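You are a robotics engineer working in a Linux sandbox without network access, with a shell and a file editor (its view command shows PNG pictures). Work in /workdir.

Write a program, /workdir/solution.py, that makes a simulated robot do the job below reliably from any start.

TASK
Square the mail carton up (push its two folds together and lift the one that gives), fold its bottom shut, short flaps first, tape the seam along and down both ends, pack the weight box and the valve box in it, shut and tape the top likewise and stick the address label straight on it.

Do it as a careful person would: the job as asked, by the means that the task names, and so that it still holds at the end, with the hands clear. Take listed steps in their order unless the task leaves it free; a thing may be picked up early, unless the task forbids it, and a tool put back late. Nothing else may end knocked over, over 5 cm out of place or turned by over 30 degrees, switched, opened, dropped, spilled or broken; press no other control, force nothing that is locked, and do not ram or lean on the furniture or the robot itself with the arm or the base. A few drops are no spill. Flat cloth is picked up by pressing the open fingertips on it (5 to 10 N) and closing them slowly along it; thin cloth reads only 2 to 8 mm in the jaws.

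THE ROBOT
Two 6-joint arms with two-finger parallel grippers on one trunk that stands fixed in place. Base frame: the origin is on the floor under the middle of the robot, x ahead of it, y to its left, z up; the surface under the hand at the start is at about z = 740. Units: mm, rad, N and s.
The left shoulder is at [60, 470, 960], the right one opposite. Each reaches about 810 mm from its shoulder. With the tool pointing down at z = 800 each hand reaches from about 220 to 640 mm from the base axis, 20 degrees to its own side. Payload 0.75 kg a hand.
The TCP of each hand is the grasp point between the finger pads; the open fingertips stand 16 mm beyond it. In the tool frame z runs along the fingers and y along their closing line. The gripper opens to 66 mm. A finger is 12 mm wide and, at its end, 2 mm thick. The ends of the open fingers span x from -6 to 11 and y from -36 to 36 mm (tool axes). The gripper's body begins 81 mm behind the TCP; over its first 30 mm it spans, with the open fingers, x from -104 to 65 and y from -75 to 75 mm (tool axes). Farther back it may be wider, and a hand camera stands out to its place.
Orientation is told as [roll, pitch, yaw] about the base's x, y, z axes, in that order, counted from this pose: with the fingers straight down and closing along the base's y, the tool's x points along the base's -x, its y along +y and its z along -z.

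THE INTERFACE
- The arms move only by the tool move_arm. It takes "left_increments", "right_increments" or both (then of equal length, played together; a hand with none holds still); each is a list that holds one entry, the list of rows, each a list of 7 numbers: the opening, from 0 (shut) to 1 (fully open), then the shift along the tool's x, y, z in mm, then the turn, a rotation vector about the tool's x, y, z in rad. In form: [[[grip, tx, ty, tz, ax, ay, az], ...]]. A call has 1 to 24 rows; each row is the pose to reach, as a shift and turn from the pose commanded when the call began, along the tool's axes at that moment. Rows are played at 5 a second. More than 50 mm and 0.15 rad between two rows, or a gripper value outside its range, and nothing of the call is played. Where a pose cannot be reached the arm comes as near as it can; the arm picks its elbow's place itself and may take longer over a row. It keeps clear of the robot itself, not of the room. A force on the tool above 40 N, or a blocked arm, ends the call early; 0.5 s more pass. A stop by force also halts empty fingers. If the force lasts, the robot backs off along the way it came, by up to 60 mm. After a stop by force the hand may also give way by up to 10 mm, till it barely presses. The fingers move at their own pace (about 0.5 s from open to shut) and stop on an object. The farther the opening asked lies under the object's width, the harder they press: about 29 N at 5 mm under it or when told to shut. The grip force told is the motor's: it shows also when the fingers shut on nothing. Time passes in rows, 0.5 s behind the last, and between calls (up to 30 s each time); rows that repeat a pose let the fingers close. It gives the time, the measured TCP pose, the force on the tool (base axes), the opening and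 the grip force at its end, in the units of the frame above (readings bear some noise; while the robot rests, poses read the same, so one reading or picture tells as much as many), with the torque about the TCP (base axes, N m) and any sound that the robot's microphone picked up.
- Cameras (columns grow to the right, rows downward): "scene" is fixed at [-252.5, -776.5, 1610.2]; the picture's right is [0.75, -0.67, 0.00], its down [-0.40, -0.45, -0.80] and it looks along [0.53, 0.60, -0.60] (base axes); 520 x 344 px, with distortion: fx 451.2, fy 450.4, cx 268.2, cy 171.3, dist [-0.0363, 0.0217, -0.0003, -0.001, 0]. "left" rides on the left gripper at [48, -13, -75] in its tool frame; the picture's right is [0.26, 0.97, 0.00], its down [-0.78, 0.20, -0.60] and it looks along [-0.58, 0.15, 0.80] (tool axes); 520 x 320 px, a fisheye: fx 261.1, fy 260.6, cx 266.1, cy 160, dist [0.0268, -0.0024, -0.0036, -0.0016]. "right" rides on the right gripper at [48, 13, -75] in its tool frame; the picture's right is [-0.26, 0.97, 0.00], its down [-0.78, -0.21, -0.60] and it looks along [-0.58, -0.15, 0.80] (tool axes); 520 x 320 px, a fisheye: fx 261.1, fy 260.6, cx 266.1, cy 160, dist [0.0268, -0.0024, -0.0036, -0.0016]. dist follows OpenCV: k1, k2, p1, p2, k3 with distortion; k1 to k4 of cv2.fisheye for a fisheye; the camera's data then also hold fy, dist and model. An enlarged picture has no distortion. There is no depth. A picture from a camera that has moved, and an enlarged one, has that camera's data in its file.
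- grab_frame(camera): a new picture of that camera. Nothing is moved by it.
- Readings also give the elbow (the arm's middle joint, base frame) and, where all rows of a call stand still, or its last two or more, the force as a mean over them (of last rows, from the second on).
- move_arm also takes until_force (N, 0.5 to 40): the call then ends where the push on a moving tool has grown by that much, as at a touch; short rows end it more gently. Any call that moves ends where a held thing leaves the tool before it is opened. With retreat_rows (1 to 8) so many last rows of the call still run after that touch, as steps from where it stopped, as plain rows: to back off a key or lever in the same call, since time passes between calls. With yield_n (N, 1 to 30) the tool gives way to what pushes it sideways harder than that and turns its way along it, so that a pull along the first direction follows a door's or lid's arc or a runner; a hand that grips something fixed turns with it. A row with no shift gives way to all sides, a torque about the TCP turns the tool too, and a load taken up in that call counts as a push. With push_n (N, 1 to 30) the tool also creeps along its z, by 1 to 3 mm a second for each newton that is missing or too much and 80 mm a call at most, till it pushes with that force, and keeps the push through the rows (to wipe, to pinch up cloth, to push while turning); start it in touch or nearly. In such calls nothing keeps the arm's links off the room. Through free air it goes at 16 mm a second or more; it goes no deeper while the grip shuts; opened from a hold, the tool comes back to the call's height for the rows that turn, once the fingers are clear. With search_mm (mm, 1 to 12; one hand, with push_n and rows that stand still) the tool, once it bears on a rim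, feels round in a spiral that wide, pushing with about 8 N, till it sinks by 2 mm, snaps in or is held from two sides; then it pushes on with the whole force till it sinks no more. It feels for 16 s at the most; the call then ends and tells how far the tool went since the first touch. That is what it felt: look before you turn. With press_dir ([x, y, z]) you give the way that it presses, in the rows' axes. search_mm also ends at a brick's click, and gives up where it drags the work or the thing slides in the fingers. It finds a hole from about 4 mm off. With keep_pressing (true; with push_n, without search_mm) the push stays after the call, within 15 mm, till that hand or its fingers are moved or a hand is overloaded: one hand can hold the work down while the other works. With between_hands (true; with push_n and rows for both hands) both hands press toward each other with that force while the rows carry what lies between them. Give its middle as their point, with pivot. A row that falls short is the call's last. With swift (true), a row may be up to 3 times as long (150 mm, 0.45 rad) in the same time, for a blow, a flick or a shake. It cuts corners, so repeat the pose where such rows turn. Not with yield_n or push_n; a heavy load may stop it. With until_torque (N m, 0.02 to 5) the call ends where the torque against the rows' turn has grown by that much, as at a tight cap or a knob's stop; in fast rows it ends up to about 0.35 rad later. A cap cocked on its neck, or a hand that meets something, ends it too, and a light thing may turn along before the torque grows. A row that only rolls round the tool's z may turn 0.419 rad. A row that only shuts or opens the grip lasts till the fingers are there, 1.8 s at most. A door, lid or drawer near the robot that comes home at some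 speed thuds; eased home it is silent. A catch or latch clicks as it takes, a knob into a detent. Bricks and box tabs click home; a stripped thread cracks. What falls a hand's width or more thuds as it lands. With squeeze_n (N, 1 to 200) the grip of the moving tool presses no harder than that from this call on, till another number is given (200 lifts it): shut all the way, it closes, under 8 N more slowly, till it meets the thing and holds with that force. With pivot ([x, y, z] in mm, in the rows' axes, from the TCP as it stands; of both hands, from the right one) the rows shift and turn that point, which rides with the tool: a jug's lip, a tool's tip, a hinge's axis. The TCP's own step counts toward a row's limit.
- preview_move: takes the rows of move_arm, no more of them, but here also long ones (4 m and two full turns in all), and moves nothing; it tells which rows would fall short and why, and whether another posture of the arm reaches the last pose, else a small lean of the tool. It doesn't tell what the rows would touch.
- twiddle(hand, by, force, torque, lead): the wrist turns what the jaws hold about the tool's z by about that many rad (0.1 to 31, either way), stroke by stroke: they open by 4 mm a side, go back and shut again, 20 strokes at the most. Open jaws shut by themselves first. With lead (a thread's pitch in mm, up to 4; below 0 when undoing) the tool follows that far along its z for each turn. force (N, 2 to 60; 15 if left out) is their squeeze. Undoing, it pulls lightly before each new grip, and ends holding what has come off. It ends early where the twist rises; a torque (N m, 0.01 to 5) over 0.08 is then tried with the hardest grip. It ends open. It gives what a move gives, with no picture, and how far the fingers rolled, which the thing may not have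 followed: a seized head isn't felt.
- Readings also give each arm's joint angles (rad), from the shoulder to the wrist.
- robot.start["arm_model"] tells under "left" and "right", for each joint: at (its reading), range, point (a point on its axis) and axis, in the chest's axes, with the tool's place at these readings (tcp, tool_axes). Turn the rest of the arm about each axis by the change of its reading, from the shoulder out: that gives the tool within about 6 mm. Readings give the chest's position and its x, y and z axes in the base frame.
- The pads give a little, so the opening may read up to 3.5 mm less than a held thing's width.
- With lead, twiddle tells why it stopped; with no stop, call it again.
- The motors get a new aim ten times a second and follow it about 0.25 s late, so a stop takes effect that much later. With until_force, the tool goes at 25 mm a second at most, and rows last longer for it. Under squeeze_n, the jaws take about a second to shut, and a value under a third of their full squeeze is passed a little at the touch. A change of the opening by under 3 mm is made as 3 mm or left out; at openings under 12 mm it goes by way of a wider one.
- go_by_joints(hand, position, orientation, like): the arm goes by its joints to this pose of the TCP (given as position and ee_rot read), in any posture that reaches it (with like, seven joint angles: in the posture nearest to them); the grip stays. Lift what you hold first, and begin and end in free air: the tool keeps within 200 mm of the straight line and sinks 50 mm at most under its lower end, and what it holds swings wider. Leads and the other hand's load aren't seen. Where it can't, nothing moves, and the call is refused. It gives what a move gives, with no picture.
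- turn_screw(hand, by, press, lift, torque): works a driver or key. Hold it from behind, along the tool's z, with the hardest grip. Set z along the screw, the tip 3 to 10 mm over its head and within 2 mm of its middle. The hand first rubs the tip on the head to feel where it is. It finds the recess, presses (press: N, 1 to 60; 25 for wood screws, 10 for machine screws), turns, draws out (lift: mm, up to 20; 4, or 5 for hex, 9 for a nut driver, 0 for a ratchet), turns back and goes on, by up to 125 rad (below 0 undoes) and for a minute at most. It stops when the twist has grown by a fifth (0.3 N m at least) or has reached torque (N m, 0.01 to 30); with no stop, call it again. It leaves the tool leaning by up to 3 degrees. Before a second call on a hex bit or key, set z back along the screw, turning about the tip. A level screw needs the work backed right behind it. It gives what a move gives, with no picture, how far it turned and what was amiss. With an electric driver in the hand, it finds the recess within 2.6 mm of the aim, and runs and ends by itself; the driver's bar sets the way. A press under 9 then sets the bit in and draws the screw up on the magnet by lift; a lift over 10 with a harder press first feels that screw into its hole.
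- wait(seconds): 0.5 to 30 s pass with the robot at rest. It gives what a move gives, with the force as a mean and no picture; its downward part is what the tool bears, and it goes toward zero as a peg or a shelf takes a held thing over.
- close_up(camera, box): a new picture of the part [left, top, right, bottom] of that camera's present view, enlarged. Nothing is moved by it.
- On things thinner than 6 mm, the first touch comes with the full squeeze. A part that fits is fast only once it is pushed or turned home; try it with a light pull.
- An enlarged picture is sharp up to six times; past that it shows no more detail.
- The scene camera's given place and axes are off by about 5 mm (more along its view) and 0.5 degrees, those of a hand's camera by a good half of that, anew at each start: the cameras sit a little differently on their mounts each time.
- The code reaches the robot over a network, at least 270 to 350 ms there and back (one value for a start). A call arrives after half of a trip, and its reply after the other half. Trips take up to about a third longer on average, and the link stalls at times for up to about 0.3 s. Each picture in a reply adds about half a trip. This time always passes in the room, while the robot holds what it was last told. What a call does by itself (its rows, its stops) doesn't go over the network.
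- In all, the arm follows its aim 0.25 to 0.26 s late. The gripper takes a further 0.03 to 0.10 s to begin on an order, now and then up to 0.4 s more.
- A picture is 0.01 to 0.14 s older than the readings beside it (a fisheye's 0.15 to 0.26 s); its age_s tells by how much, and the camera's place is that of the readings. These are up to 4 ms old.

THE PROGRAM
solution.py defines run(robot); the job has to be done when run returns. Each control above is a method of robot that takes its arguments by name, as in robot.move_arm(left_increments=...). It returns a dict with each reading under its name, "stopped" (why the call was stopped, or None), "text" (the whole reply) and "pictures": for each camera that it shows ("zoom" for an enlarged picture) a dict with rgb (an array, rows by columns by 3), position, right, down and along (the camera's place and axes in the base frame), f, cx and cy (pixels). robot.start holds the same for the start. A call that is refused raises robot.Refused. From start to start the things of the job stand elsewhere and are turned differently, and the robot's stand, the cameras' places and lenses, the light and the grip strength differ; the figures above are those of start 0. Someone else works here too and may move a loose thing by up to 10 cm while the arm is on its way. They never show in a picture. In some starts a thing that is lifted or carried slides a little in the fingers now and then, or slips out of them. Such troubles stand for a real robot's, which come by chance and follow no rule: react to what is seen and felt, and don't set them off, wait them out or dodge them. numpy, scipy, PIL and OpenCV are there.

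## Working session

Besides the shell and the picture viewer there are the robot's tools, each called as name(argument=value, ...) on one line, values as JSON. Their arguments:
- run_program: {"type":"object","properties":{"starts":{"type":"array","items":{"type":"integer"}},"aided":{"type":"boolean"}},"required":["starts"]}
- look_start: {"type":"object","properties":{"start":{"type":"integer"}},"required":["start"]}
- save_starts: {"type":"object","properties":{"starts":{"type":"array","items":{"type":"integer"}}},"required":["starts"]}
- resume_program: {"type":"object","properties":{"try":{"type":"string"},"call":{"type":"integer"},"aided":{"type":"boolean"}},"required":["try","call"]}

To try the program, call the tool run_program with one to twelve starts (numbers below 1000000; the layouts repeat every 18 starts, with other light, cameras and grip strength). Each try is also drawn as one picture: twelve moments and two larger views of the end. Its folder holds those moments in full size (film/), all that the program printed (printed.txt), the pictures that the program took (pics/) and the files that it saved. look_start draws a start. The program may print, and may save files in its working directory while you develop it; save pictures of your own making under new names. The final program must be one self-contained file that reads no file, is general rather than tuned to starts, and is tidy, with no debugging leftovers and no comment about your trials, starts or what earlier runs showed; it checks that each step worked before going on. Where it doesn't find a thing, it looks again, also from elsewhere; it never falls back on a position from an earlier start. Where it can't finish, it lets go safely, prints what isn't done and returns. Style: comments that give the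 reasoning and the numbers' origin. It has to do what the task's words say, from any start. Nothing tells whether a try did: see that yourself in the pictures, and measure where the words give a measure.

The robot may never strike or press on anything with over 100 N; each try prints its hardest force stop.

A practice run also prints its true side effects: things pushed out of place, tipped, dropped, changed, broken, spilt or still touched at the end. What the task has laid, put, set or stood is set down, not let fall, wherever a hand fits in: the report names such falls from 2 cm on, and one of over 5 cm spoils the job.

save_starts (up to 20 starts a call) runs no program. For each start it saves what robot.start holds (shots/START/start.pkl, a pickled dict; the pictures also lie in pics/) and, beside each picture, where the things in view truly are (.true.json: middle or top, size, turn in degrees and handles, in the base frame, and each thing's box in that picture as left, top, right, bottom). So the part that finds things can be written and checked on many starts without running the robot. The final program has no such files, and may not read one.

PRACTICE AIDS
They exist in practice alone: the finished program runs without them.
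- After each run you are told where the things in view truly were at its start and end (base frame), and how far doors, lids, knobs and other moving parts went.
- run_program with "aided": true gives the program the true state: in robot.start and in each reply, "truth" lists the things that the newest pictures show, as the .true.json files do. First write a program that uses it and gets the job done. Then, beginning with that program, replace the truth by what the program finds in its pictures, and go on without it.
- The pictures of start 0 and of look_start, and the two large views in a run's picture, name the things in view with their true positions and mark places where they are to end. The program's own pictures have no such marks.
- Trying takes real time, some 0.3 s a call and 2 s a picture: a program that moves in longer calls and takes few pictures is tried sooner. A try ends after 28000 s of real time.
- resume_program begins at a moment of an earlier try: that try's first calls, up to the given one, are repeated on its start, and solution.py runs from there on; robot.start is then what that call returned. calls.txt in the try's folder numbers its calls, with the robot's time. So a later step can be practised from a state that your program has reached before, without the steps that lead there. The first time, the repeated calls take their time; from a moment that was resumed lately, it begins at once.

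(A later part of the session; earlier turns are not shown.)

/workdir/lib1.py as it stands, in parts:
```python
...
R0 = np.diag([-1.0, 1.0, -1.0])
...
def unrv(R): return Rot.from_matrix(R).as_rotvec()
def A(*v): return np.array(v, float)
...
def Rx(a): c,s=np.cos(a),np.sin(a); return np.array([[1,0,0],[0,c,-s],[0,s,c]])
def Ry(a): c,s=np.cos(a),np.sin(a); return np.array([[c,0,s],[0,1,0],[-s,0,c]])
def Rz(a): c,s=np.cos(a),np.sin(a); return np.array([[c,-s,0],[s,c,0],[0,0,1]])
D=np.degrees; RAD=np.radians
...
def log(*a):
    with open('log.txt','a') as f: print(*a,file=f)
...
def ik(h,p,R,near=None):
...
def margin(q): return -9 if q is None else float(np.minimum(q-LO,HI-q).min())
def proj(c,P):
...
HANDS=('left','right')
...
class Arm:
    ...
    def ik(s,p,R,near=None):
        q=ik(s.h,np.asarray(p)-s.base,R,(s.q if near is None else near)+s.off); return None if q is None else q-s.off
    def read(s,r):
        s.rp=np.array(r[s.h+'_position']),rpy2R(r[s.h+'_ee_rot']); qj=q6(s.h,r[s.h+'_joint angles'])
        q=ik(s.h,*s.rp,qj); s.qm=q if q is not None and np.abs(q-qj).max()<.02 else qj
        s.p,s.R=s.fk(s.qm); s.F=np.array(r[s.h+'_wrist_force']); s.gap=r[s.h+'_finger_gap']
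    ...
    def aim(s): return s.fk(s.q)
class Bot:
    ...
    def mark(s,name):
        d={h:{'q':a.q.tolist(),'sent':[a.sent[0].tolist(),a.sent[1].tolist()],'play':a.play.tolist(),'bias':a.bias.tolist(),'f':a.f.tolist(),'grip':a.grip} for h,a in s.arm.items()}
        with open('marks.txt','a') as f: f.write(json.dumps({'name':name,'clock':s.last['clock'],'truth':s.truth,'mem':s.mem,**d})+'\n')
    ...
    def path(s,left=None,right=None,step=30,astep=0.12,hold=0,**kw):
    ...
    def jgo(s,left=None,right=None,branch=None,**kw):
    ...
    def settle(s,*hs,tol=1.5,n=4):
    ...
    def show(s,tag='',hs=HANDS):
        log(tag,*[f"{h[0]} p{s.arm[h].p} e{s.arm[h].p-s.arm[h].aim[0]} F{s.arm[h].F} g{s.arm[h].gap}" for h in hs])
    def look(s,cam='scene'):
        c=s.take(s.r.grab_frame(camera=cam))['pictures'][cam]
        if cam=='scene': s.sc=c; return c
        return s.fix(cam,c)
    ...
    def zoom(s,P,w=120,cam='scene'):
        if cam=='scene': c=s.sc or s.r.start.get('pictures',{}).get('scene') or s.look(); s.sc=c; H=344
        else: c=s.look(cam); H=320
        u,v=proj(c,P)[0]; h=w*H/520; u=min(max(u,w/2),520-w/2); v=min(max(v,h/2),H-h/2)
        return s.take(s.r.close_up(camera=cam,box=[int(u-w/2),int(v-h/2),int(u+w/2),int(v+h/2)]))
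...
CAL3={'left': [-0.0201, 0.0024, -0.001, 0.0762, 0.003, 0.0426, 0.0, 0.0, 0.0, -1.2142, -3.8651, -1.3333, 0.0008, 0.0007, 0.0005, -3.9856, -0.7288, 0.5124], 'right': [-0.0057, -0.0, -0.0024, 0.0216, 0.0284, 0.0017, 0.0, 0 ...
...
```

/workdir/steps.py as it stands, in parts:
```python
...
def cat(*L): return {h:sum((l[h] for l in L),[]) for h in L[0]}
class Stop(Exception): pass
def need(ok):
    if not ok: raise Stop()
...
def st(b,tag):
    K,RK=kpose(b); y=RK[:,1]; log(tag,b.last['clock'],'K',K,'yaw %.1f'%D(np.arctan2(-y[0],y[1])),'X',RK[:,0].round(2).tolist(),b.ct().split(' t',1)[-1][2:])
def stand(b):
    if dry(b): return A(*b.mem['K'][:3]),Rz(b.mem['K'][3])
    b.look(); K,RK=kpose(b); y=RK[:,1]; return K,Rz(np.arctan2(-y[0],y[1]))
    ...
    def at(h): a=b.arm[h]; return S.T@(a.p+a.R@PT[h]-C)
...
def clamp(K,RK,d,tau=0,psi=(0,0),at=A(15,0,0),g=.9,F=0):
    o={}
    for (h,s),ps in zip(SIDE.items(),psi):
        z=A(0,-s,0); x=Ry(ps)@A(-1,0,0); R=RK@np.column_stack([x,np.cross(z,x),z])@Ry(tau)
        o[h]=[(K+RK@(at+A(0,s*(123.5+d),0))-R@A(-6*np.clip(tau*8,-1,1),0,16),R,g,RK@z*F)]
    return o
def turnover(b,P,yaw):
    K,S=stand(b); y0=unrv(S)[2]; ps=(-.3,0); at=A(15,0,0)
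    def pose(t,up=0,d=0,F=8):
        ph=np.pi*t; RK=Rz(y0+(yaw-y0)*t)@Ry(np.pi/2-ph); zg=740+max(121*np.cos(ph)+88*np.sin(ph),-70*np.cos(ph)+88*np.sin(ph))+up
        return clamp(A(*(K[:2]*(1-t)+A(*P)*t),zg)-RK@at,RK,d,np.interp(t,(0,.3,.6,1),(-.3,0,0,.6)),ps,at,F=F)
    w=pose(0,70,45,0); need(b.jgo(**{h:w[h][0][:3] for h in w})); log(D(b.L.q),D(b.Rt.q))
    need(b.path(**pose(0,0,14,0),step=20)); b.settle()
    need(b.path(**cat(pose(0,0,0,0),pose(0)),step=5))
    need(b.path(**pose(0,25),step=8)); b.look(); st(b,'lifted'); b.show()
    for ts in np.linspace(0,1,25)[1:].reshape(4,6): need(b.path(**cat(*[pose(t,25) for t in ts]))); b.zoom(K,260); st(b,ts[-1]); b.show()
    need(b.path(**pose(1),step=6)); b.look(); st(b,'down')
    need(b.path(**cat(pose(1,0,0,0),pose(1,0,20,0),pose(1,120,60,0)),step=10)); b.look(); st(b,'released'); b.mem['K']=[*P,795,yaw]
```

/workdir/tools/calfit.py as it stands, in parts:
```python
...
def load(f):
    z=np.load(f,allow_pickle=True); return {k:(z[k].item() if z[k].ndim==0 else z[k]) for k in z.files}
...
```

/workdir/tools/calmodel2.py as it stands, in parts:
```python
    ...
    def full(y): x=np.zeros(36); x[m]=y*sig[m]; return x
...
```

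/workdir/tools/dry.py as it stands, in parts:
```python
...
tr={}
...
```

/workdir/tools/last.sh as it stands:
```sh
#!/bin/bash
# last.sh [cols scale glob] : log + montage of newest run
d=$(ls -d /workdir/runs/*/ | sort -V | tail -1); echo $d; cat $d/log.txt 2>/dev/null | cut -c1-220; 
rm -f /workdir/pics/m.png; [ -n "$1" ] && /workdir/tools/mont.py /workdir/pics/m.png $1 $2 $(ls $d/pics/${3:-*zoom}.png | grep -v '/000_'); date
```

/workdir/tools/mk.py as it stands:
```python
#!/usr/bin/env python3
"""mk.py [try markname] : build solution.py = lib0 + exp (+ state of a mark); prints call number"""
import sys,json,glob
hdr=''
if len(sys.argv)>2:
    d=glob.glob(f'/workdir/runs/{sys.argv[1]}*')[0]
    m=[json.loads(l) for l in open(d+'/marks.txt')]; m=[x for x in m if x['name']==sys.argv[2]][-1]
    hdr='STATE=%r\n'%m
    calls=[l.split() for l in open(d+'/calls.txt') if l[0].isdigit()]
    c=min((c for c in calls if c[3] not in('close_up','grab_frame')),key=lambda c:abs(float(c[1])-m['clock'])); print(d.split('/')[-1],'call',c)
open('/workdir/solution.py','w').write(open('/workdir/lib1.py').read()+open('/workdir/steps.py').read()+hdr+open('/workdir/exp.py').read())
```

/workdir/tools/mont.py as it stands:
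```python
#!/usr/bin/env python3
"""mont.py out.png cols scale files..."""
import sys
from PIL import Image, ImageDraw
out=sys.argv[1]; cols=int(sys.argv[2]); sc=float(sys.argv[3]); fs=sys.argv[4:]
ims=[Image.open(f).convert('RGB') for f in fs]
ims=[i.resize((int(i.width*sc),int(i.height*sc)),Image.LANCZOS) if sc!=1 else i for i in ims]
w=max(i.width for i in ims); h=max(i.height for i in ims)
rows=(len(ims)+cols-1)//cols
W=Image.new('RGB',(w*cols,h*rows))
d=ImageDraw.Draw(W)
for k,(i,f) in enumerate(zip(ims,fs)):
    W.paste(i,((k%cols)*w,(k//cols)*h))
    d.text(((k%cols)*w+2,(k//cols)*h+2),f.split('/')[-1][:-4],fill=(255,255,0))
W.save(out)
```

resume_program(try="058_start3", call=106, aided=true)

```text
start 3: the program crashed; ended at 357 s after 43 calls; force stops 0; side effects: none; picture: runs/060_start3/film.png
truly, at the start (base frame, mm): mail carton middle [390.0, -115.0, 742.0], turned -90.0 degrees; weight box middle [420.0, 183.0, 758.0], turned -107.0 degrees; mail carton inside top [345.0, -115.0, 828.0], turned -90.0 degrees; valve box middle [277.0, 147.0, 760.0], turned 64.0 degrees; address label middle [515.0, 130.0, 815.0], turned -90.0 degrees; mail carton left bottom flap middle [300.0, -80.0, 749.0], turned to 0.0 degrees (shut 90.0, open 0.0); label feeder middle [541.0, 130.0, 777.0], turned -90.0 degrees; mail carton front bottom flap middle [296.0, -115.0, 742.0], turned to 0.0 degrees (shut 90.0, open 0.0); mail carton left wall middle [390.0, -80.0, 749.0], turned to 2.0 degrees (shut 90.0, open 0.0); mail carton back bottom flap middle [296.0, -285.0, 752.0], turned to 0.0 degrees (shut 90.0, open 0.0); mail carton left top flap middle [480.0, -80.0, 749.0], turned to 0.0 degrees (shut 90.0, open 0.0); mail carton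 back wall middle [390.0, -285.0, 752.0], turned to 178.0 degrees (shut 90.0, open 0.0); mail carton front top flap middle [484.0, -115.0, 742.0], turned to 0.0 degrees (shut 90.0, open 0.0); mail carton back top flap middle [484.0, -285.0, 752.0], turned to 0.0 degrees (shut 90.0, open 0.0)
truly, at the end (base frame, mm): mail carton middle [311.0, -220.0, 876.0], turned -62.0 degrees; weight box middle [420.0, 183.0, 758.0], turned -107.0 degrees; mail carton inside top [388.0, -180.0, 921.0], turned -62.0 degrees; valve box middle [277.0, 147.0, 760.0], turned 64.0 degrees; address label middle [515.0, 130.0, 815.0], turned -90.0 degrees; mail carton right wall middle [443.0, -285.0, 876.0], turned to 92.1 degrees (shut 90.0, open 0.0); mail carton left wall middle [330.0, -69.0, 876.0], turned to 92.1 degrees (shut 90.0, open 0.0); mail carton left bottom flap middle [351.0, -107.0, 920.0], turned to 94.2 degrees (shut 90.0, open 0.0); mail carton right bottom flap middle [421.0, -248.0, 920.0], turned to 94.2 degrees (shut 90.0, open 0.0); mail carton right top flap middle [443.0, -285.0, 787.0], turned to 0.0 degrees (shut 90.0, open 0.0); mail carton left top flap middle [330.0, -69.0, 787.0], turned to -0.0 degrees (shut 90.0, open 0.0); mail carton back bottom flap middle [424.0, -154.0, 927.0], turned to 90.3 degrees (shut 90.0, open 0.0); mail carton front bottom flap middle [349.0, -200.0, 927.0], turned to 90.2 degrees (shut 90.0, open 0.0); mail carton back wall middle [462.0, -134.0, 876.0], turned to 87.9 degrees (shut 90.0, open 0.0); mail carton front top flap middle [312.0, -220.0, 783.0], turned to 1.3 degrees (shut 90.0, open 0.0); mail carton back top flap middle [461.0, -134.0, 783.0], turned to 0.8 degrees (shut 90.0, open 0.0)
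truly, parts that move: mail carton left bottom flap turns from 90 (shut) to 0 (open) degrees: 0 at the start, 0 to 94.3 on the way, 94.2 at the end; mail carton front bottom flap turns from 90 (shut) to 0 (open) degrees: 0 at the start, 0 to 90.3 on the way, 90.2 at the end; mail carton left wall turns from 90 (shut) to 0 (open) degrees: 2 at the start, 2 to 92.1 on the way, 92.1 at the end; mail carton back bottom flap turns from 90 (shut) to 0 (open) degrees: 0 at the start, 0 to 90.4 on the way, 90.3 at the end; mail carton left top flap turns from 90 (shut) to 0 (open) degrees: 0 at the start, 0 to 0 on the way, -0 at the end; mail carton back wall turns from 90 (shut) to 0 (open) degrees: 178 at the start, 87.9 to 178 on the way, 87.9 at the end; mail carton front top flap turns from 90 (shut) to 0 (open) degrees: 0 at the start, 0 to 1.6 on the way, 1.3 at the end; mail carton back top flap turns from 90 (shut) to 0 (open) degrees: 0 at the start, 0 to 0.8 on the way, 0.8 at the end
Traceback (most recent call last):
  File "solution.py", line 358, in run
    need(b.path(**pose(0,12,0),step=20)); b.settle()
         ~~~~~~^^^^^^^^^^^^^^^^^^^^^^^^
  File "solution.py", line 165, in path
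    log('UNREACHABLE',h,pp,D(R2rpy(RR)),None if q2 is None else D(q2),D(q[h])); raise RuntimeError('unreachable')
                                                                                ^^^^^^^^^^^^^^^^^^^^^^^^^^^^^^^^^
RuntimeError: unreachable
```

```bash
cd /workdir && tools/last.sh
```

```text
/workdir/runs/060_start3/
-0.8 hands [12.3 19.1] K 0.3 later [12.3 19.5] K 0.3
-0.55 hands [13.2 18.5] K 0.3 later [13.9 18.5] K 0.3
-0.3 hands [12.6 16.3] K 15.6 later [13.1 17.2] K 15.7
0 hands [15.  17.9] K 16.7 later [15.  18.2] K 16.9
UNREACHABLE left [313.4 -43.5 889.7] [-115.8   70.8    1.2] [ -61.9   43.3  112.6 -183.1   74.1   14.4] [-63.1  41.  113.7 173.7  68.7  15.6]
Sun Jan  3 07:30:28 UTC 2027
```

```bash
cd /workdir
cat tools/layouts.py | head -50; python3 tools/layouts.py | head -30; ls pics
```

```text
import json,numpy as np,cv2,glob
def things(s):
    tr={}
    for c in ('left','right','scene'): tr.update({t['name']:t for t in json.load(open(f'/workdir/shots/{s}/pics/000_{c}.true.json'))['things']})
    return tr
def rect(c,sz,yaw,off=(0,0)):
    a=np.radians(yaw); R=np.array([[np.cos(a),-np.sin(a)],[np.sin(a),np.cos(a)]]); return np.array([np.array(c[:2])+R@(np.array([i*sz[0]/2,j*sz[1]/2])+off) for i,j in((1,1),(1,-1),(-1,-1),(-1,1))])
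if __name__=='__main__':
    ims=[]
    for s in range(18):
        im=np.full((270,440,3),255,np.uint8); f=lambda P:np.int32([(180-p[1]/3,300-p[0]/3) for p in P]); tr=things(s)
        for x in range(200,900,100): cv2.line(im,(0,300-x//3),(440,300-x//3),(225,225,225))
        for y in range(-700,600,100): cv2.line(im,(180-y//3,0),(180-y//3,270),(225,225,225) if y else (150,150,150))
        for k,col in (('mail carton',(60,120,180)),('weight box',(255,0,0)),('valve box',(0,200,230)),('label feeder',(60,60,60)),('address label',(200,0,200)),('red tape gun',(0,0,255)),('leaflet',(0,160,0))):
            if k in tr:
                t=tr[k]; cv2.polylines(im,[f(rect(t['centre'],(410,274),t['yaw'],(85,0)) if k=='mail carton' else rect(t['centre'],t['size'],t['yaw']))],True,col,2)
        for k,t in tr.items():
            if 'carton' not in k and k not in('weight box','valve box','label feeder','address label','red tape gun','leaflet'): print(s,k,t.get('centre'),t.get('size'))
        cv2.polylines(im,[f(rect((370,-140),(177,247),0))],True,(0,0,0),1); cv2.putText(im,str(s),(5,20),0,.7,(0,0,0),2); cv2.rectangle(im,(0,0),(439,269),(0,0,0)); ims.append(im)
    cv2.imwrite('/workdir/pics/m.png',np.vstack([np.hstack(ims[i:i+3]) for i in range(0,18,3)]))
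m.png
scenes0.png
scenes1.png
scenes2.png
```

View /workdir/pics/m.png

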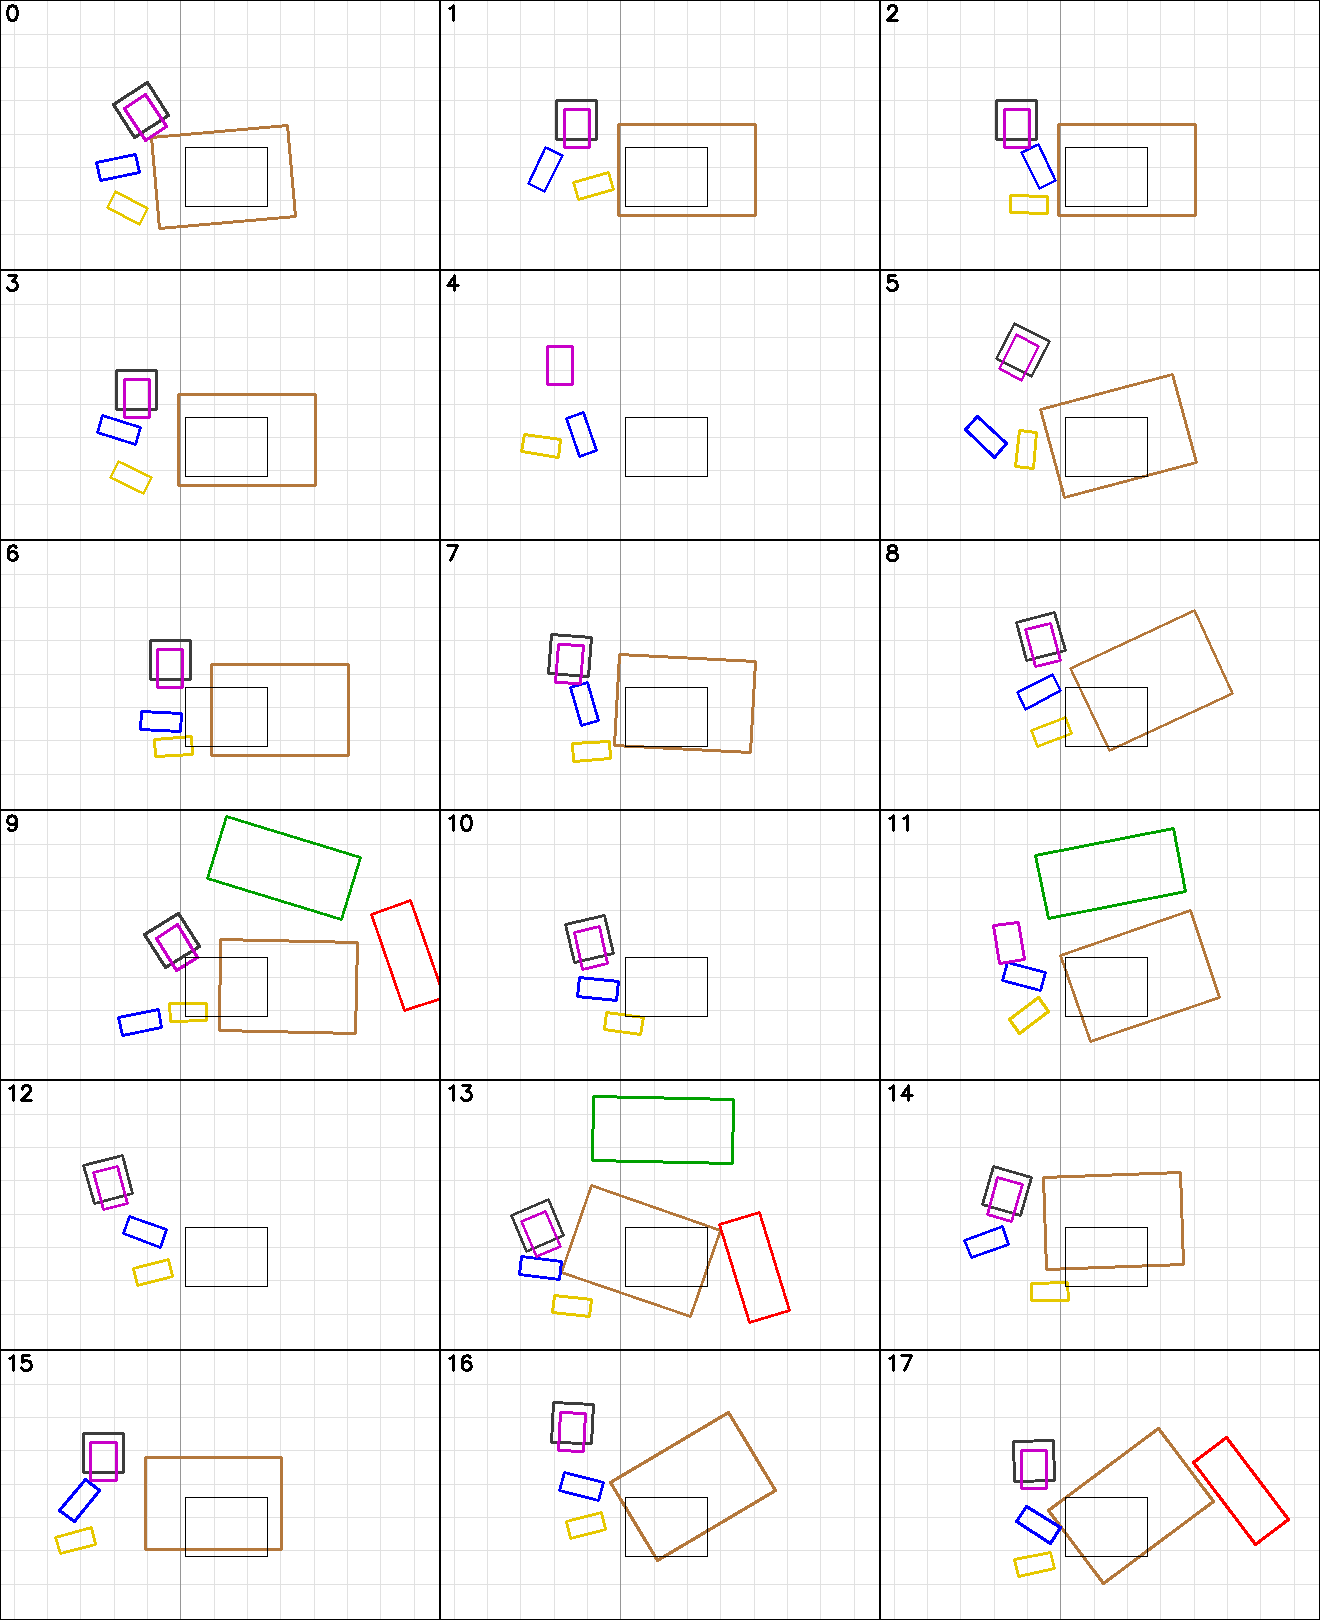

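```bash
cd /workdir
cat > /tmp/t.py <<'E'
import pickle,cv2,sys
sys.path.insert(0,'/workdir'); from lib1 import *
ims=[]
for s in (0,3,5,9,13,15):
    c=pickle.load(open(f'/workdir/shots/{s}/start.pkl','rb'))['pictures']['scene']
    ys=np.arange(800,-850,-4.); xs=np.arange(950,50,-4.); Y,X=np.meshgrid(ys,xs)
    uv=proj(c,np.column_stack([X.ravel(),Y.ravel(),np.full(X.size,740.)])).reshape(*X.shape,2).astype('f4')
    im=cv2.remap(np.ascontiguousarray(c['rgb'][...,::-1]),uv[...,0],uv[...,1],1)
    for y in range(-800,801,200): cv2.line(im,((800-y)//4,0),((800-y)//4,8 if y else 20),(0,0,255))
    for x in range(200,901,200): cv2.line(im,(0,(950-x)//4),(8,(950-x)//4),(0,0,255))
    for p in ((330,400),(345,0),(382,-173)): cv2.circle(im,((800-p[1])//4,(950-p[0])//4),3,(255,0,255),-1)
    ims.append(im)
cv2.imwrite('/workdir/pics/m.png',np.vstack([np.hstack(ims[i:i+3]) for i in (0,3)]))
E
python3 /tmp/t.py
```

```text
(no output)
```

View /workdir/pics/m.png

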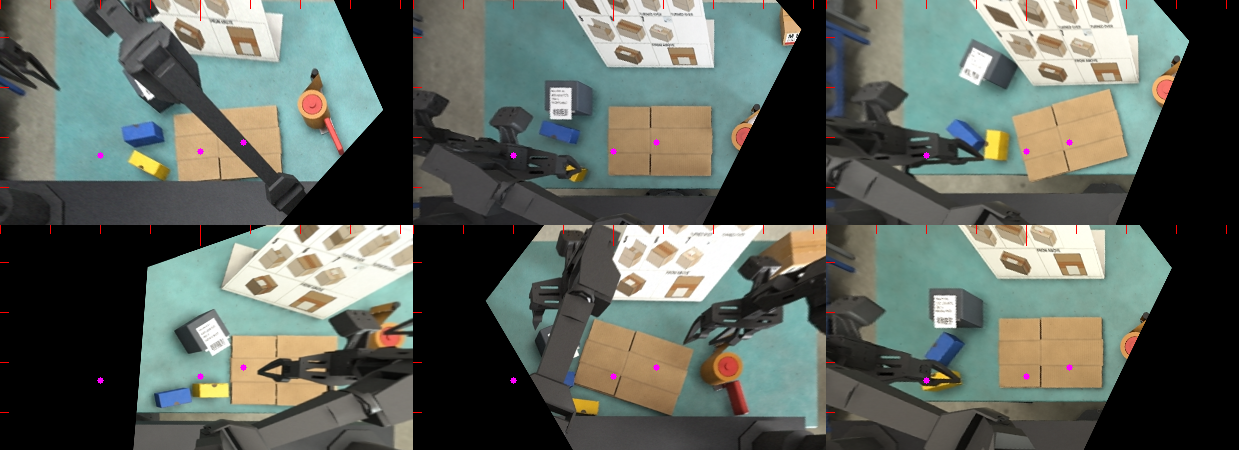

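```bash
cd /workdir
python3 - <<'E'
s=open('/workdir/steps.py').read()
s=s[:s.index('def turnover')]
s+='''def turnover(b,P,yaw):
    K,S=stand(b); y0=unrv(S)[2]; ps=(np.pi+.4,np.pi); at=A(26,0,0)
    def pose(t,up=0,d=0,F=8):
        ph=np.pi*t; RK=Rz(y0+(yaw-y0)*t)@Ry(np.pi/2-ph); zg=740+max((137-at[0])*np.cos(ph)+88*np.sin(ph),-(52.5+at[0])*np.cos(ph)+88*np.sin(ph))+up
        return clamp(A(*(K[:2]*(1-t)+A(*P)*t),zg)-RK@at,RK,d,np.interp(t,(0,.5,1),(0,0,-.27)),ps,at,F=F)
    w=pose(0,90,35,0); need(b.jgo(**{h:w[h][0][:3] for h in w})); log(D(b.L.q),D(b.Rt.q))
    need(b.path(**pose(0,0,14,0),step=20)); b.settle()
    need(b.path(**cat(pose(0,0,0,0),pose(0)),step=5))
    need(b.path(**pose(0,25),step=8)); b.look(); st(b,'lifted'); b.show()
    for ts in np.linspace(0,1,25)[1:].reshape(2,12): need(b.path(**cat(*[pose(t,25+30*np.sin(np.pi*t)**2) for t in ts]))); b.look(); st(b,ts[-1]); b.show(); log(D(b.L.q),D(b.Rt.q))
    need(b.path(**pose(1),step=6)); b.look(); st(b,'down'); b.show()
    need(b.path(**cat(pose(1,0,0,0),pose(1,0,20,0),pose(1,160,40,0)),step=15)); b.zoom(A(*P,800),260); st(b,'released'); b.mem['K']=[*P,792,yaw]
BOXH={'weight box':36,'valve box':40}
def boxpose(P,yaw,h,up,g):
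    R=Rz(yaw)@Ry(-.15)@R0; return (A(P[0],P[1],P[2]+h-3+up),R,g)
def pick(b,name):
    b.look(); t=b.truth[name]; yaw=(RAD(t['yaw'])+.6+np.pi/2)%np.pi-np.pi/2-.6; P=A(*t['centre'][:2],740); h=BOXH[name]
    need(b.jgo(left=boxpose(P,yaw,h,120,1))); need(b.path(left=[boxpose(P,yaw,h,28,1)],step=20)); b.settle('left')
    need(b.path(left=[boxpose(P,yaw,h,0,1)],step=6)); z=b.L.p[2]
    need(b.path(left=[boxpose(P,yaw,h,0,0)],hold=5,squeeze_n=14)); log(name,'gap',b.L.gap,b.last['left_grasp_force']); b.show('',['left'])
    need(b.path(left=[boxpose(P,yaw,h,70,0)],step=15)); b.look(); b.show('lifted',['left']); log(b.new.get(name))
def put(b,name,P,yaw,over):
    h=BOXH[name]
    need(b.path(left=[(A(*b.L.aim[0][:2],P[2]+h+over),None,0),boxpose(P,yaw,h,over,0)],step=25)); b.settle('left')
    need(b.path(left=[boxpose(P,yaw,h,15,0)],step=15)); need(b.path(left=[boxpose(P,yaw,h,-1,0)],step=4)); b.look(); b.show('put',['left']); log(b.new.get(name))
    need(b.path(left=[boxpose(P,yaw,h,-1,1)],hold=2)); need(b.path(left=[boxpose(P,yaw,h,over,1)],step=20))
def spread(b,to=55):
    K,S=stand(b)
    def pose(phi,off=0,up=0,F=0):
        o={}; phi=RAD(phi)
        for h,s in SIDE.items():
            R=S@(Rx(-.45)@R0 if s>0 else Rz(np.pi)@R0); n=A(s*np.cos(phi),0,-np.sin(phi))
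            o[h]=[(K+S@(A(s*(86.75+60*np.sin(phi)),0,51+60*np.cos(phi)+up)-n*(1.75+off))-R@A(-6,0,16),R,0 if s>0 else 1,S@n*F)]
        return o
    w=pose(0,8,90); need(b.jgo(**{h:w[h][0][:3] for h in w})); need(b.path(**pose(0,12),step=15)); b.settle()
    need(b.path(**cat(*[pose(p,F=3) for p in range(0,to+1,11)]),step=6)); b.zoom(K+A(0,0,80),260); st(b,'spread'); b.show()
    need(b.path(**cat(pose(to*.5,8),pose(to*.5,8,110)),step=15)); b.look(); st(b,'free')
'''
open('/workdir/steps.py','w').write(s)
E
cat > exp.py <<'E'
def run(robot):
    b=Bot(robot,CAL3); b.mem['K']=[382,-173,876,RAD(34)]
    try:
        need(b.path(left=[(A(300,150,1080),None,1)]))
        for n,P in (('weight box',(500,330)),('valve box',(370,400))): pick(b,n); put(b,n,A(*P,740),0,70)
        need(b.path(left=[(A(330,250,1000),None,1)])); b.mark('parked')
        turnover(b,(345,0),0); b.mark('upright')
        spread(b); b.mark('spread')
    except Stop: log('stop')
E
tools/mk.py 058 gunback && tools/dry.py; grep -a '^\[' /tmp/dry/log.txt
```

```text
058_start3 call ['106', '282.6', 's', 'move_arm']
lifted 92.6 K [ 382.5 -173.2  876.3] yaw 34.2 X [0.0, -0.0, -1.0]  bb:90 bt:1 bw:88 Fb:90 Ft:2 lb:94 lt:-0 lw:92 rb:94 rt:0 rw:92
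 l p[309.1 -57.5 887.3] e[ 5.1 -0.1 11.3] F[0 0 0] g20 r p[ 456.3 -276.8  892.5] e[-3.7 11.8 16.5] F[0 0 0] g20
UNREACHABLE right [ 437.4 -261.3  917.8] [ -90.   -52.5 -153.1] [   4.2   44.7   91.1   71.9  104.3 -175.6] [   4.    45.6   89.7   71.2  105.  -171.6]
UNREACHABLE right [ 437.4 -261.3  917.8] [ -90.   -52.5 -153.1] [   4.2   44.7   91.1   71.9  104.3 -175.6] [   4.    45.6   89.7   71.2  105.  -171.6]
  File "/workdir/solution.py", line 347, in turnover
    for ts in np.linspace(0,1,25)[1:].reshape(2,12): need(b.path(**cat(*[pose(t,25+30*np.sin(np.pi*t)**2) for t in ts]))); b.look(); st(b,ts[-1]); b.show(); log(D(b.L.q),D(b.Rt.q))
                                                          ~~~~~~^^^^^^^^^^^^^^^^^^^^^^^^^^^^^^^^^^^^^^^^^^^^^^^^^^^^^^^^
  File "/workdir/solution.py", line 165, in path
    log('UNREACHABLE',h,pp,D(R2rpy(RR)),None if q2 is None else D(q2),D(q[h])); raise RuntimeError('unreachable')
                                                                                ^^^^^^^^^^^^^^^^^^^^^^^^^^^^^^^^^
RuntimeError: unreachable

[-69.8  27.3 121.2 -21.7 -60.  -16.4] [  -1.    51.5   70.9   68.1  117.7 -127.8]
```

```bash
cd /workdir && cat > /tmp/t.py <<'E'
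exec(open('/workdir/lib1.py').read()); exec(open('/workdir/steps.py').read())
for K0,yaw,K1,yaw1 in (((382,-173),34,(345,0),0),((382,-173),34,(350,-10),15)):
 for sg in (-1,1):
  for h in HANDS:
   for ps in (-.6,-.3,0,.3,.6):
    for br in (0,1):
     q=None; m=9; Q=[]
     for t in np.linspace(0,1,25):
        ph=np.pi*t; RK=Rz(RAD(yaw+(yaw1-yaw)*t))@Ry(np.pi/2+sg*ph); zg=740+max(111*np.cos(ph)+88*np.sin(ph),-78*np.cos(ph)+88*np.sin(ph))+25*min(1,np.sin(ph)*4)
        K=A(*(A(*K0)*(1-t)+A(*K1)*t),zg)-RK@A(26,0,0)+A(40*np.sin(ph)*(sg>0),0,0)
        p,R=clamp(K,RK,0,np.interp(t,(0,.5,1),(0,0,-.27)),(np.pi+ps,np.pi+ps),A(26,0,0))[h][0][:2]
        q2=ik(h,p,R)[br] if q is None and ik(h,p,R) else ik(h,p,R,q)
        if q2 is None or (q is not None and np.abs(q2-q).max()>1): m=-9; break
        q=q2; m=min(m,margin(q)); Q.append(q)
     if m>.05: print(yaw1,sg,h,ps,br,'%.2f'%m,D(Q[0])[3:],D(Q[12])[3:],D(Q[-1])[3:])
E
python3 /tmp/t.py
```

```text
0 -1 left 0 1 0.18 [-15.3 -65.9   6.4] [ 24.9 -78.5  84.7] [ 69.4 -68.2 164.4]
0 -1 left 0.3 1 0.41 [-15.3 -65.9 -10.8] [ 24.9 -78.5  67.5] [ 75.6 -69.9 144.2]
0 -1 left 0.6 1 0.41 [-15.3 -65.9 -28. ] [ 24.9 -78.5  50.3] [ 80.3 -73.2 125.3]
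0 1 left -0.6 1 0.37 [-15.3 -65.9  40.7] [ 30.6 -75.  -64.3] [  55.4  -71.1 -153.5]
0 1 right -0.6 0 0.06 [  66.9  113.1 -171.7] [ 82.3  95.4 -89.4] [124.6  71.1 -26.5]
0 1 right -0.3 0 0.16 [  66.9  113.1 -154.6] [ 82.3  95.4 -72.2] [117.7  68.5  -5.4]
0 1 right 0 0 0.16 [  66.9  113.1 -137.4] [ 82.3  95.4 -55. ] [110.6  68.2  15.6]
0 1 right 0.3 0 0.16 [  66.9  113.1 -120.2] [ 82.3  95.4 -37.8] [104.4  69.9  35.8]
0 1 right 0.6 0 0.16 [  66.9  113.1 -103. ] [ 82.3  95.4 -20.7] [99.7 73.2 54.7]
15 -1 left 0.3 1 0.32 [-15.3 -65.9 -10.8] [  8.9 -78.7  71.1] [ 46.2 -69.8 156.5]
15 -1 left 0.6 1 0.41 [-15.3 -65.9 -28. ] [  8.9 -78.7  53.9] [ 52.7 -72.2 137.9]
15 1 left -0.6 1 0.41 [-15.3 -65.9  40.7] [ 15.1 -75.1 -59.6] [  23.   -75.5 -145.4]
15 1 left -0.3 1 0.18 [-15.3 -65.9  23.6] [ 15.1 -75.1 -76.8] [  30.4  -71.4 -164.5]
15 1 right -0.6 0 0.06 [  66.9  113.1 -171.7] [ 78.  101.2 -82.1] [ 98.1  72.6 -11.2]
15 1 right -0.3 0 0.16 [  66.9  113.1 -154.6] [ 78.  101.2 -64.9] [92.2 72.3  9.9]
15 1 right 0 0 0.16 [  66.9  113.1 -137.4] [ 78.  101.2 -47.7] [86.7 74.  30.6]
15 1 right 0.3 0 0.16 [  66.9  113.1 -120.2] [ 78.  101.2 -30.5] [82.4 77.3 50.3]
15 1 right 0.6 0 0.16 [  66.9  113.1 -103. ] [ 78.  101.2 -13.3] [79.6 81.6 68.9]
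```

```bash
cd /workdir && python3 - <<'E'
s=open('/workdir/steps.py').read()
s=s.replace("ps=(np.pi+.4,np.pi); at=A(26,0,0)","ps=(np.pi-.5,np.pi); at=A(24,0,0)").replace("RK=Rz(y0+(yaw-y0)*t)@Ry(np.pi/2-ph); zg=740+max((137-at[0])","RK=Rz(y0+(yaw-y0)*t)@Ry(np.pi/2+ph); zg=740+max((137-at[0])").replace("return clamp(A(*(K[:2]*(1-t)+A(*P)*t),zg)-RK@at,RK,d,np.interp(t,(0,.5,1),(0,0,-.27))","return clamp(A(*(K[:2]*(1-t)+A(*P)*t+A(35*np.sin(ph),0)),zg)-RK@at,RK,d,np.interp(t,(0,.5,1),(0,0,-.27))")
open('/workdir/steps.py','w').write(s)
E
tools/mk.py 058 gunback && tools/dry.py; grep -a '^\[' /tmp/dry/log.txt
```

```text
058_start3 call ['106', '282.6', 's', 'move_arm']
down 105.9 K [ 382.5 -173.2  876.3] yaw 34.2 X [0.0, -0.0, -1.0]  bb:90 bt:1 bw:88 Fb:90 Ft:2 lb:94 lt:-0 lw:92 rb:94 rt:0 rw:92
 l p[342.5 135.6 810.1] e[-3.3 -5.  -5.1] F[0 0 0] g20 r p[ 344.2 -132.4  819.1] e[-0.8  8.1  4.1] F[0 0 0] g20
UNREACHABLE left [345.7 171.4 902.4] [-64.   57.8  30. ] [ -20.2   19.1  136.2   64.5  -66.1 -176.4] [ -20.5   22.2  135.9   63.   -67.  -173.6]
UNREACHABLE left [345.7 171.4 902.4] [-64.   57.8  30. ] [ -20.2   19.1  136.2   64.5  -66.1 -176.4] [ -20.5   22.2  135.9   63.   -67.  -173.6]
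  File "/workdir/solution.py", line 349, in turnover
    need(b.path(**cat(pose(1,0,0,0),pose(1,0,20,0),pose(1,160,40,0)),step=15)); b.zoom(A(*P,800),260); st(b,'released'); b.mem['K']=[*P,792,yaw]
         ~~~~~~^^^^^^^^^^^^^^^^^^^^^^^^^^^^^^^^^^^^^^^^^^^^^^^^^^^^^^^^^^^^^^
  File "/workdir/solution.py", line 165, in path
    log('UNREACHABLE',h,pp,D(R2rpy(RR)),None if q2 is None else D(q2),D(q[h])); raise RuntimeError('unreachable')
                                                                                ^^^^^^^^^^^^^^^^^^^^^^^^^^^^^^^^^
RuntimeError: unreachable

[-69.8  27.  121.2 -21.7 -59.7  35.2] [  -1.    51.3   70.9   68.2  117.8 -127.6]
[-42.3  36.4 123.1  26.8 -72.5 -74.2] [  8.2  46.4  97.4  81.4  93.8 -54.1]
[ -25.8   33.1  131.6   55.2  -68.5 -166.3] [ 26.6  33.6 128.  109.   65.5  18. ]
```

```bash
cd /workdir && python3 - <<'E'
s=open('/workdir/steps.py').read()
s=s.replace("need(b.path(**cat(pose(1,0,0,0),pose(1,0,20,0),pose(1,160,40,0)),step=15)); b.zoom","need(b.path(**cat(pose(1,0,0,0),pose(1,0,25,0),pose(1,70,35,0)),step=15)); need(b.jgo(left=(A(330,260,1000),R0,1),right=(A(330,-260,1000),R0,1))); b.zoom")
open('/workdir/steps.py','w').write(s)
E
sed -i 's/turnover(b,(345,0),0)/turnover(b,(350,-5),RAD(12))/' exp.py; tools/mk.py 058 gunback && tools/dry.py; grep -a '^\[' /tmp/dry/log.txt
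```

```text
058_start3 call ['106', '282.6', 's', 'move_arm']
dry ok: 76 calls 137 s
[-69.8  27.  121.2 -21.7 -59.7  35.2] [  -1.    51.3   70.9   68.2  117.8 -127.6]
[-48.   35.6 125.5  14.4 -72.3 -69.7] [  8.8  50.8  86.8  77.9  98.1 -48.5]
[ -36.1   31.1  140.9   30.2  -70.  -157.5] [ 21.9  39.1 112.2  89.5  70.2  29.9]
```

resume_program(try="058_start3", call=106, aided=true)

```text
start 3: the program ran to its end; ended at 293 s after 6 calls; force stops 2, the hardest at 57 N; side effects: mo label is still touched; picture: runs/061_start3/film.png
truly, at the start (base frame, mm): mail carton middle [390.0, -115.0, 742.0], turned -90.0 degrees; weight box middle [420.0, 183.0, 758.0], turned -107.0 degrees; mail carton inside top [345.0, -115.0, 828.0], turned -90.0 degrees; valve box middle [277.0, 147.0, 760.0], turned 64.0 degrees; address label middle [515.0, 130.0, 815.0], turned -90.0 degrees; mail carton left bottom flap middle [300.0, -80.0, 749.0], turned to 0.0 degrees (shut 90.0, open 0.0); label feeder middle [541.0, 130.0, 777.0], turned -90.0 degrees; mail carton front bottom flap middle [296.0, -115.0, 742.0], turned to 0.0 degrees (shut 90.0, open 0.0); mail carton left wall middle [390.0, -80.0, 749.0], turned to 2.0 degrees (shut 90.0, open 0.0); mail carton back bottom flap middle [296.0, -285.0, 752.0], turned to 0.0 degrees (shut 90.0, open 0.0); mail carton left top flap middle [480.0, -80.0, 749.0], turned to 0.0 degrees (shut 90.0, open 0.0); mail carton back wall middle [390.0, -285.0, 752.0], turned to 178.0 degrees (shut 90.0, open 0.0); mail carton front top flap middle [484.0, -115.0, 742.0], turned to 0.0 degrees (shut 90.0, open 0.0); mail carton back top flap middle [484.0, -285.0, 752.0], turned to 0.0 degrees (shut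 90.0, open 0.0)
truly, at the end (base frame, mm): mail carton middle [312.0, -224.0, 876.0], turned -57.0 degrees; weight box middle [420.0, 183.0, 758.0], turned -107.0 degrees; mail carton inside top [384.0, -176.0, 921.0], turned -57.0 degrees; valve box middle [277.0, 147.0, 760.0], turned 64.0 degrees; address label middle [515.0, 130.0, 815.0], turned -90.0 degrees; label feeder middle [541.0, 130.0, 777.0], turned -90.0 degrees; red tape gun middle [365.0, -556.0, 769.0], turned 9.0 degrees; mail carton left top flap middle [315.0, -71.0, 787.0], turned to -0.0 degrees (shut 90.0, open 0.0); mail carton left wall middle [315.0, -71.0, 876.0], turned to 92.1 degrees (shut 90.0, open 0.0); mail carton back top flap middle [453.0, -123.0, 783.0], turned to 0.8 degrees (shut 90.0, open 0.0); mail carton back wall middle [453.0, -123.0, 876.0], turned to 87.9 degrees (shut 90.0, open 0.0); mail carton left bottom flap middle [340.0, -106.0, 920.0], turned to 94.3 degrees (shut 90.0, open 0.0); mail carton right wall middle [450.0, -275.0, 876.0], turned to 92.1 degrees (shut 90.0, open 0.0); mail carton back bottom flap middle [417.0, -146.0, 927.0], turned to 90.4 degrees (shut 90.0, open 0.0); mail carton right top flap middle [450.0, -275.0, 787.0], turned to 0.0 degrees (shut 90.0, open 0.0); mail carton right bottom flap middle [425.0, -240.0, 920.0], turned to 94.4 degrees (shut 90.0, open 0.0)
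truly, parts that move: mail carton left bottom flap turns from 90 (shut) to 0 (open) degrees: 0 at the start, 0 to 94.3 on the way, 94.3 at the end; mail carton front bottom flap turns from 90 (shut) to 0 (open) degrees: 0 at the start, 0 to 90.3 on the way, 90.3 at the end; mail carton left wall turns from 90 (shut) to 0 (open) degrees: 2 at the start, 2 to 92.1 on the way, 92.1 at the end; mail carton back bottom flap turns from 90 (shut) to 0 (open) degrees: 0 at the start, 0 to 90.4 on the way, 90.4 at the end; mail carton left top flap turns from 90 (shut) to 0 (open) degrees: 0 at the start, 0 to 0 on the way, -0 at the end; mail carton back wall turns from 90 (shut) to 0 (open) degrees: 178 at the start, 87.9 to 178 on the way, 87.9 at the end; mail carton front top flap turns from 90 (shut) to 0 (open) degrees: 0 at the start, 0 to 1.6 on the way, 1.6 at the end; mail carton back top flap turns from 90 (shut) to 0 (open) degrees: 0 at the start, 0 to 0.8 on the way, 0.8 at the end
```

```bash
cd /workdir && tools/last.sh 2 .9
```

```text
/workdir/runs/061_start3/
STOPPED 291.1 stopped in row 1 (left hand): the force on the tool passed its limit at 51 N (the readings are from after the stop); the commanded pose is now the measured one
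STOPPED 293.0 stopped in row 4 (left hand): the force on the tool passed its limit at 57 N (the readings are from after the stop); the commanded pose is now the measured one
stop
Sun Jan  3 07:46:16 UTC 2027ls: cannot access '/workdir/runs/061_start3//pics/*zoom.png': No such file or directory
Traceback (most recent call last):
  File "/workdir/tools/mont.py", line 8, in <module>
    w=max(i.width for i in ims); h=max(i.height for i in ims)
ValueError: max() iterable argument is empty
```

View /workdir/pics/m.png

```text
The path /workdir/pics/m.png does not exist. Please provide a valid path.
```

```bash
cd /workdir && ls runs/061*/film | tr '\n' ' '; tail -7 runs/061*/calls.txt; python3 -c "
from PIL import Image; import glob
f=sorted(glob.glob('runs/061*/film/*'))
ims=[Image.open(x).convert('RGB') for x in f[-3:]]
print([i.size for i in ims], f[-3:])
w=ims[-1].width; ims[-1].save('pics/m.png')"
```

```text
00_280s.png 01_280s.png 02_280s.png 03_285s.png 04_285s.png 05_285s.png 06_285s.png 07_285s.png 08_285s.png 09_293s.png 10_293s.png 11_293s.png 106 282.6 s move_arm
107 284.5 s move_arm
108 284.9 s grab_frame
109 287.9 s move_arm
110 289.8 s move_arm
111 291.1 s move_arm
112 293.0 s move_arm
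[(640, 400), (640, 400), (640, 400)] ['runs/061_start3/film/09_293s.png', 'runs/061_start3/film/10_293s.png', 'runs/061_start3/film/11_293s.png']
```

View /workdir/pics/m.png

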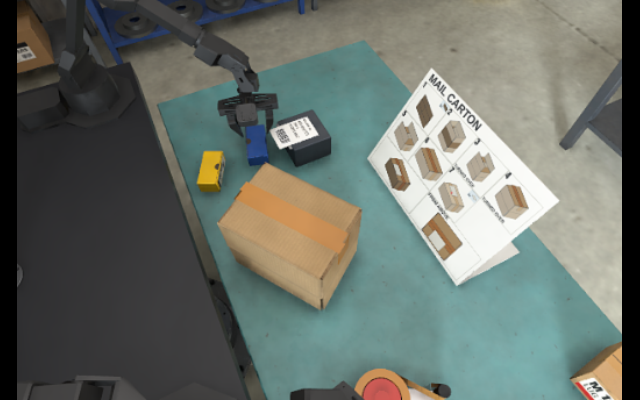

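```bash
cd /workdir
python3 - <<'E'
s=open('/workdir/steps.py').read()
i=s.index('BOXH=');j=s.index('def spread')
s=s[:i]+'''BOXH={'weight box':36,'valve box':40}
def hull(h,g):
    w=33*g; c=-13*SIDE[h]; B=[((-25,-75,-111),(25,75,-81)),((-104,-22,-135),(-25,22,-85)),((25,c-9,-100),(62,c+9,-66)),((-32,-32,-230),(32,32,-111))]
    for z0,z1,x,t in ((16,0,7,5),(0,-15,9,10),(-15,-32,12,17),(-32,-50,15,24),(-50,-81,20,38)): B+=[((-x,w,z1),(x,w+t,z0)),((-x,-w-t,z1),(x,-w,z0))]
    return np.vstack([np.stack(np.meshgrid(*[np.linspace(a,c,int((c-a)/14)+2) for a,c in zip(lo,hi)]),-1).reshape(-1,3) for lo,hi in B])
def dist(P,ob):
    c,yaw,half=ob; d=np.abs((P-c)@Rz(yaw))-half; return (np.linalg.norm(np.maximum(d,0),axis=1)+np.minimum(d.max(1),0)).min()
def obst(b,skip):
    o=[]
    for k,t in b.truth.items():
        if k in ('weight box','valve box','label feeder','address label') and k!=skip: o.append((A(*t['centre']),RAD(t['yaw']),A(*t['size'])/2+A(0,0,8*(k[0]=='a'))))
    return o
def boxpose(P,yaw,h,up,g,G):
    return (P+Rz(yaw)@A(G[0],0,h-3+up),Rz(yaw)@Ry(-G[1])@R0,g)
def pick(b,name):
    b.look(); t=b.truth[name]; P=A(*t['centre'][:2],740); h=BOXH[name]; H=hull('left',1); ob=obst(b,name); best=[]
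    for yaw in (RAD(t['yaw']),RAD(t['yaw'])+np.pi):
        for G in [(o,p) for o in (0,-12,12,-24,24) for p in (.15,.4,-.15,-.4)]:
            p,R,_=boxpose(P,yaw,h,0,1,G); q=ik('left',p,R)
            if q is None or margin(q[0])<.2: continue
            c=min(dist(p+A(0,0,u)+H@R.T,o) for o in ob for u in (0,20,40))
            best.append((min(c,14)-.2*abs(G[0])-6*abs(G[1]-.15)-.5*abs(q[0][5]),c,yaw,G))
    _,c,yaw,G=max(best); log(name,'clear',c,D(yaw),G); b.mem['G']=G; bp=lambda up,g:boxpose(P,yaw,h,up,g,G)
    need(b.jgo(left=bp(120,1))); need(b.path(left=[bp(28,1)],step=20)); b.settle('left')
    need(b.path(left=[bp(0,1)],step=6))
    need(b.path(left=[bp(0,0)],hold=5,squeeze_n=14)); log(name,'gap',b.L.gap,b.last['left_grasp_force']); b.show('',['left'])
    return yaw,P
def put(b,name,P,yaw,over):
    h=BOXH[name]; bp=lambda up,g:boxpose(P,yaw,h,up,g,b.mem['G']); tr=lambda:[b.new.get(name,{}).get(k) for k in ('centre','yaw','tilt')]
    need(b.path(left=[(A(*b.L.aim[0][:2],P[2]+h+over),None,0),bp(over,0)],step=25)); b.settle('left'); b.look(); log('over',tr())
    need(b.path(left=[bp(15,0)],step=15)); need(b.path(left=[bp(-1,0)],step=4)); b.look(); b.show('put',['left']); log(tr())
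    need(b.path(left=[bp(-1,1)],hold=2)); need(b.path(left=[bp(over,1)],step=20))
'''+s[j:]
open('/workdir/steps.py','w').write(s)
E
cat > exp.py <<'E'
def run(robot):
    b=Bot(robot,CAL3); b.mem['K']=[382,-173,876,RAD(34)]
    try:
        need(b.path(left=[(A(300,150,1080),None,1)]))
        for n,P in (('valve box',(370,400)),('weight box',(500,330))):
            yaw,P0=pick(b,n); need(b.path(left=[(b.L.aim[0]+A(-10,25,8),None,0)])); put(b,n,A(*P,740),0,20)
            need(b.path(left=[(b.L.aim[0]+A(0,0,100),None,1)]))
        need(b.path(left=[(A(330,250,1000),None,1)])); b.mark('parked')
        turnover(b,(350,-5),RAD(12)); b.mark('upright')
        spread(b); b.mark('spread')
    except Stop: log('stop')
E
tools/mk.py 058 gunback && tools/dry.py; grep -a 'clear' /tmp/dry/log.txt
```

```text
058_start3 call ['106', '282.6', 's', 'move_arm']
dry ok: 78 calls 137 s
valve box clear 50.06706089668117 244.0 (0, 0.15)
weight box clear 0.23212588539134352 -107.0 (-12, 0.15)
```

```bash
cd /workdir && sed -i 's/for o in (0,-12,12,-24,24) for p in/for o in (0,-15,15,-30,30,-45,45) for p in/; s/min(c,14)-.2\*abs(G\[0\])/min(c,12)-.1*abs(G[0])/' steps.py && sed -i 's/A(-10,25,8),None,0)\])); put(b,n,A(\*P,740),0,20)/A(-20,80,4),None,0)])); put(b,n,A(*P,740),0,4)/' exp.py && sed -i "s/need(b.path(left=\[bp(15,0)\],step=15)); /need(b.path(left=[bp(min(over,15),0)],step=15)); /; s/(A(\*b.L.aim\[0\]\[:2\],P\[2\]+h+over),None,0)/(A(*b.L.aim[0][:2],P[2]+h-3+over),None,0)/" steps.py && tools/mk.py 058 gunback && tools/dry.py; grep -a 'clear' /tmp/dry/log.txt
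```

```text
058_start3 call ['106', '282.6', 's', 'move_arm']
dry ok: 78 calls 134 s
valve box clear 50.06706089668117 244.0 (0, 0.15)
weight box clear 16.6283424281349 -107.0 (-45, 0.4)
```

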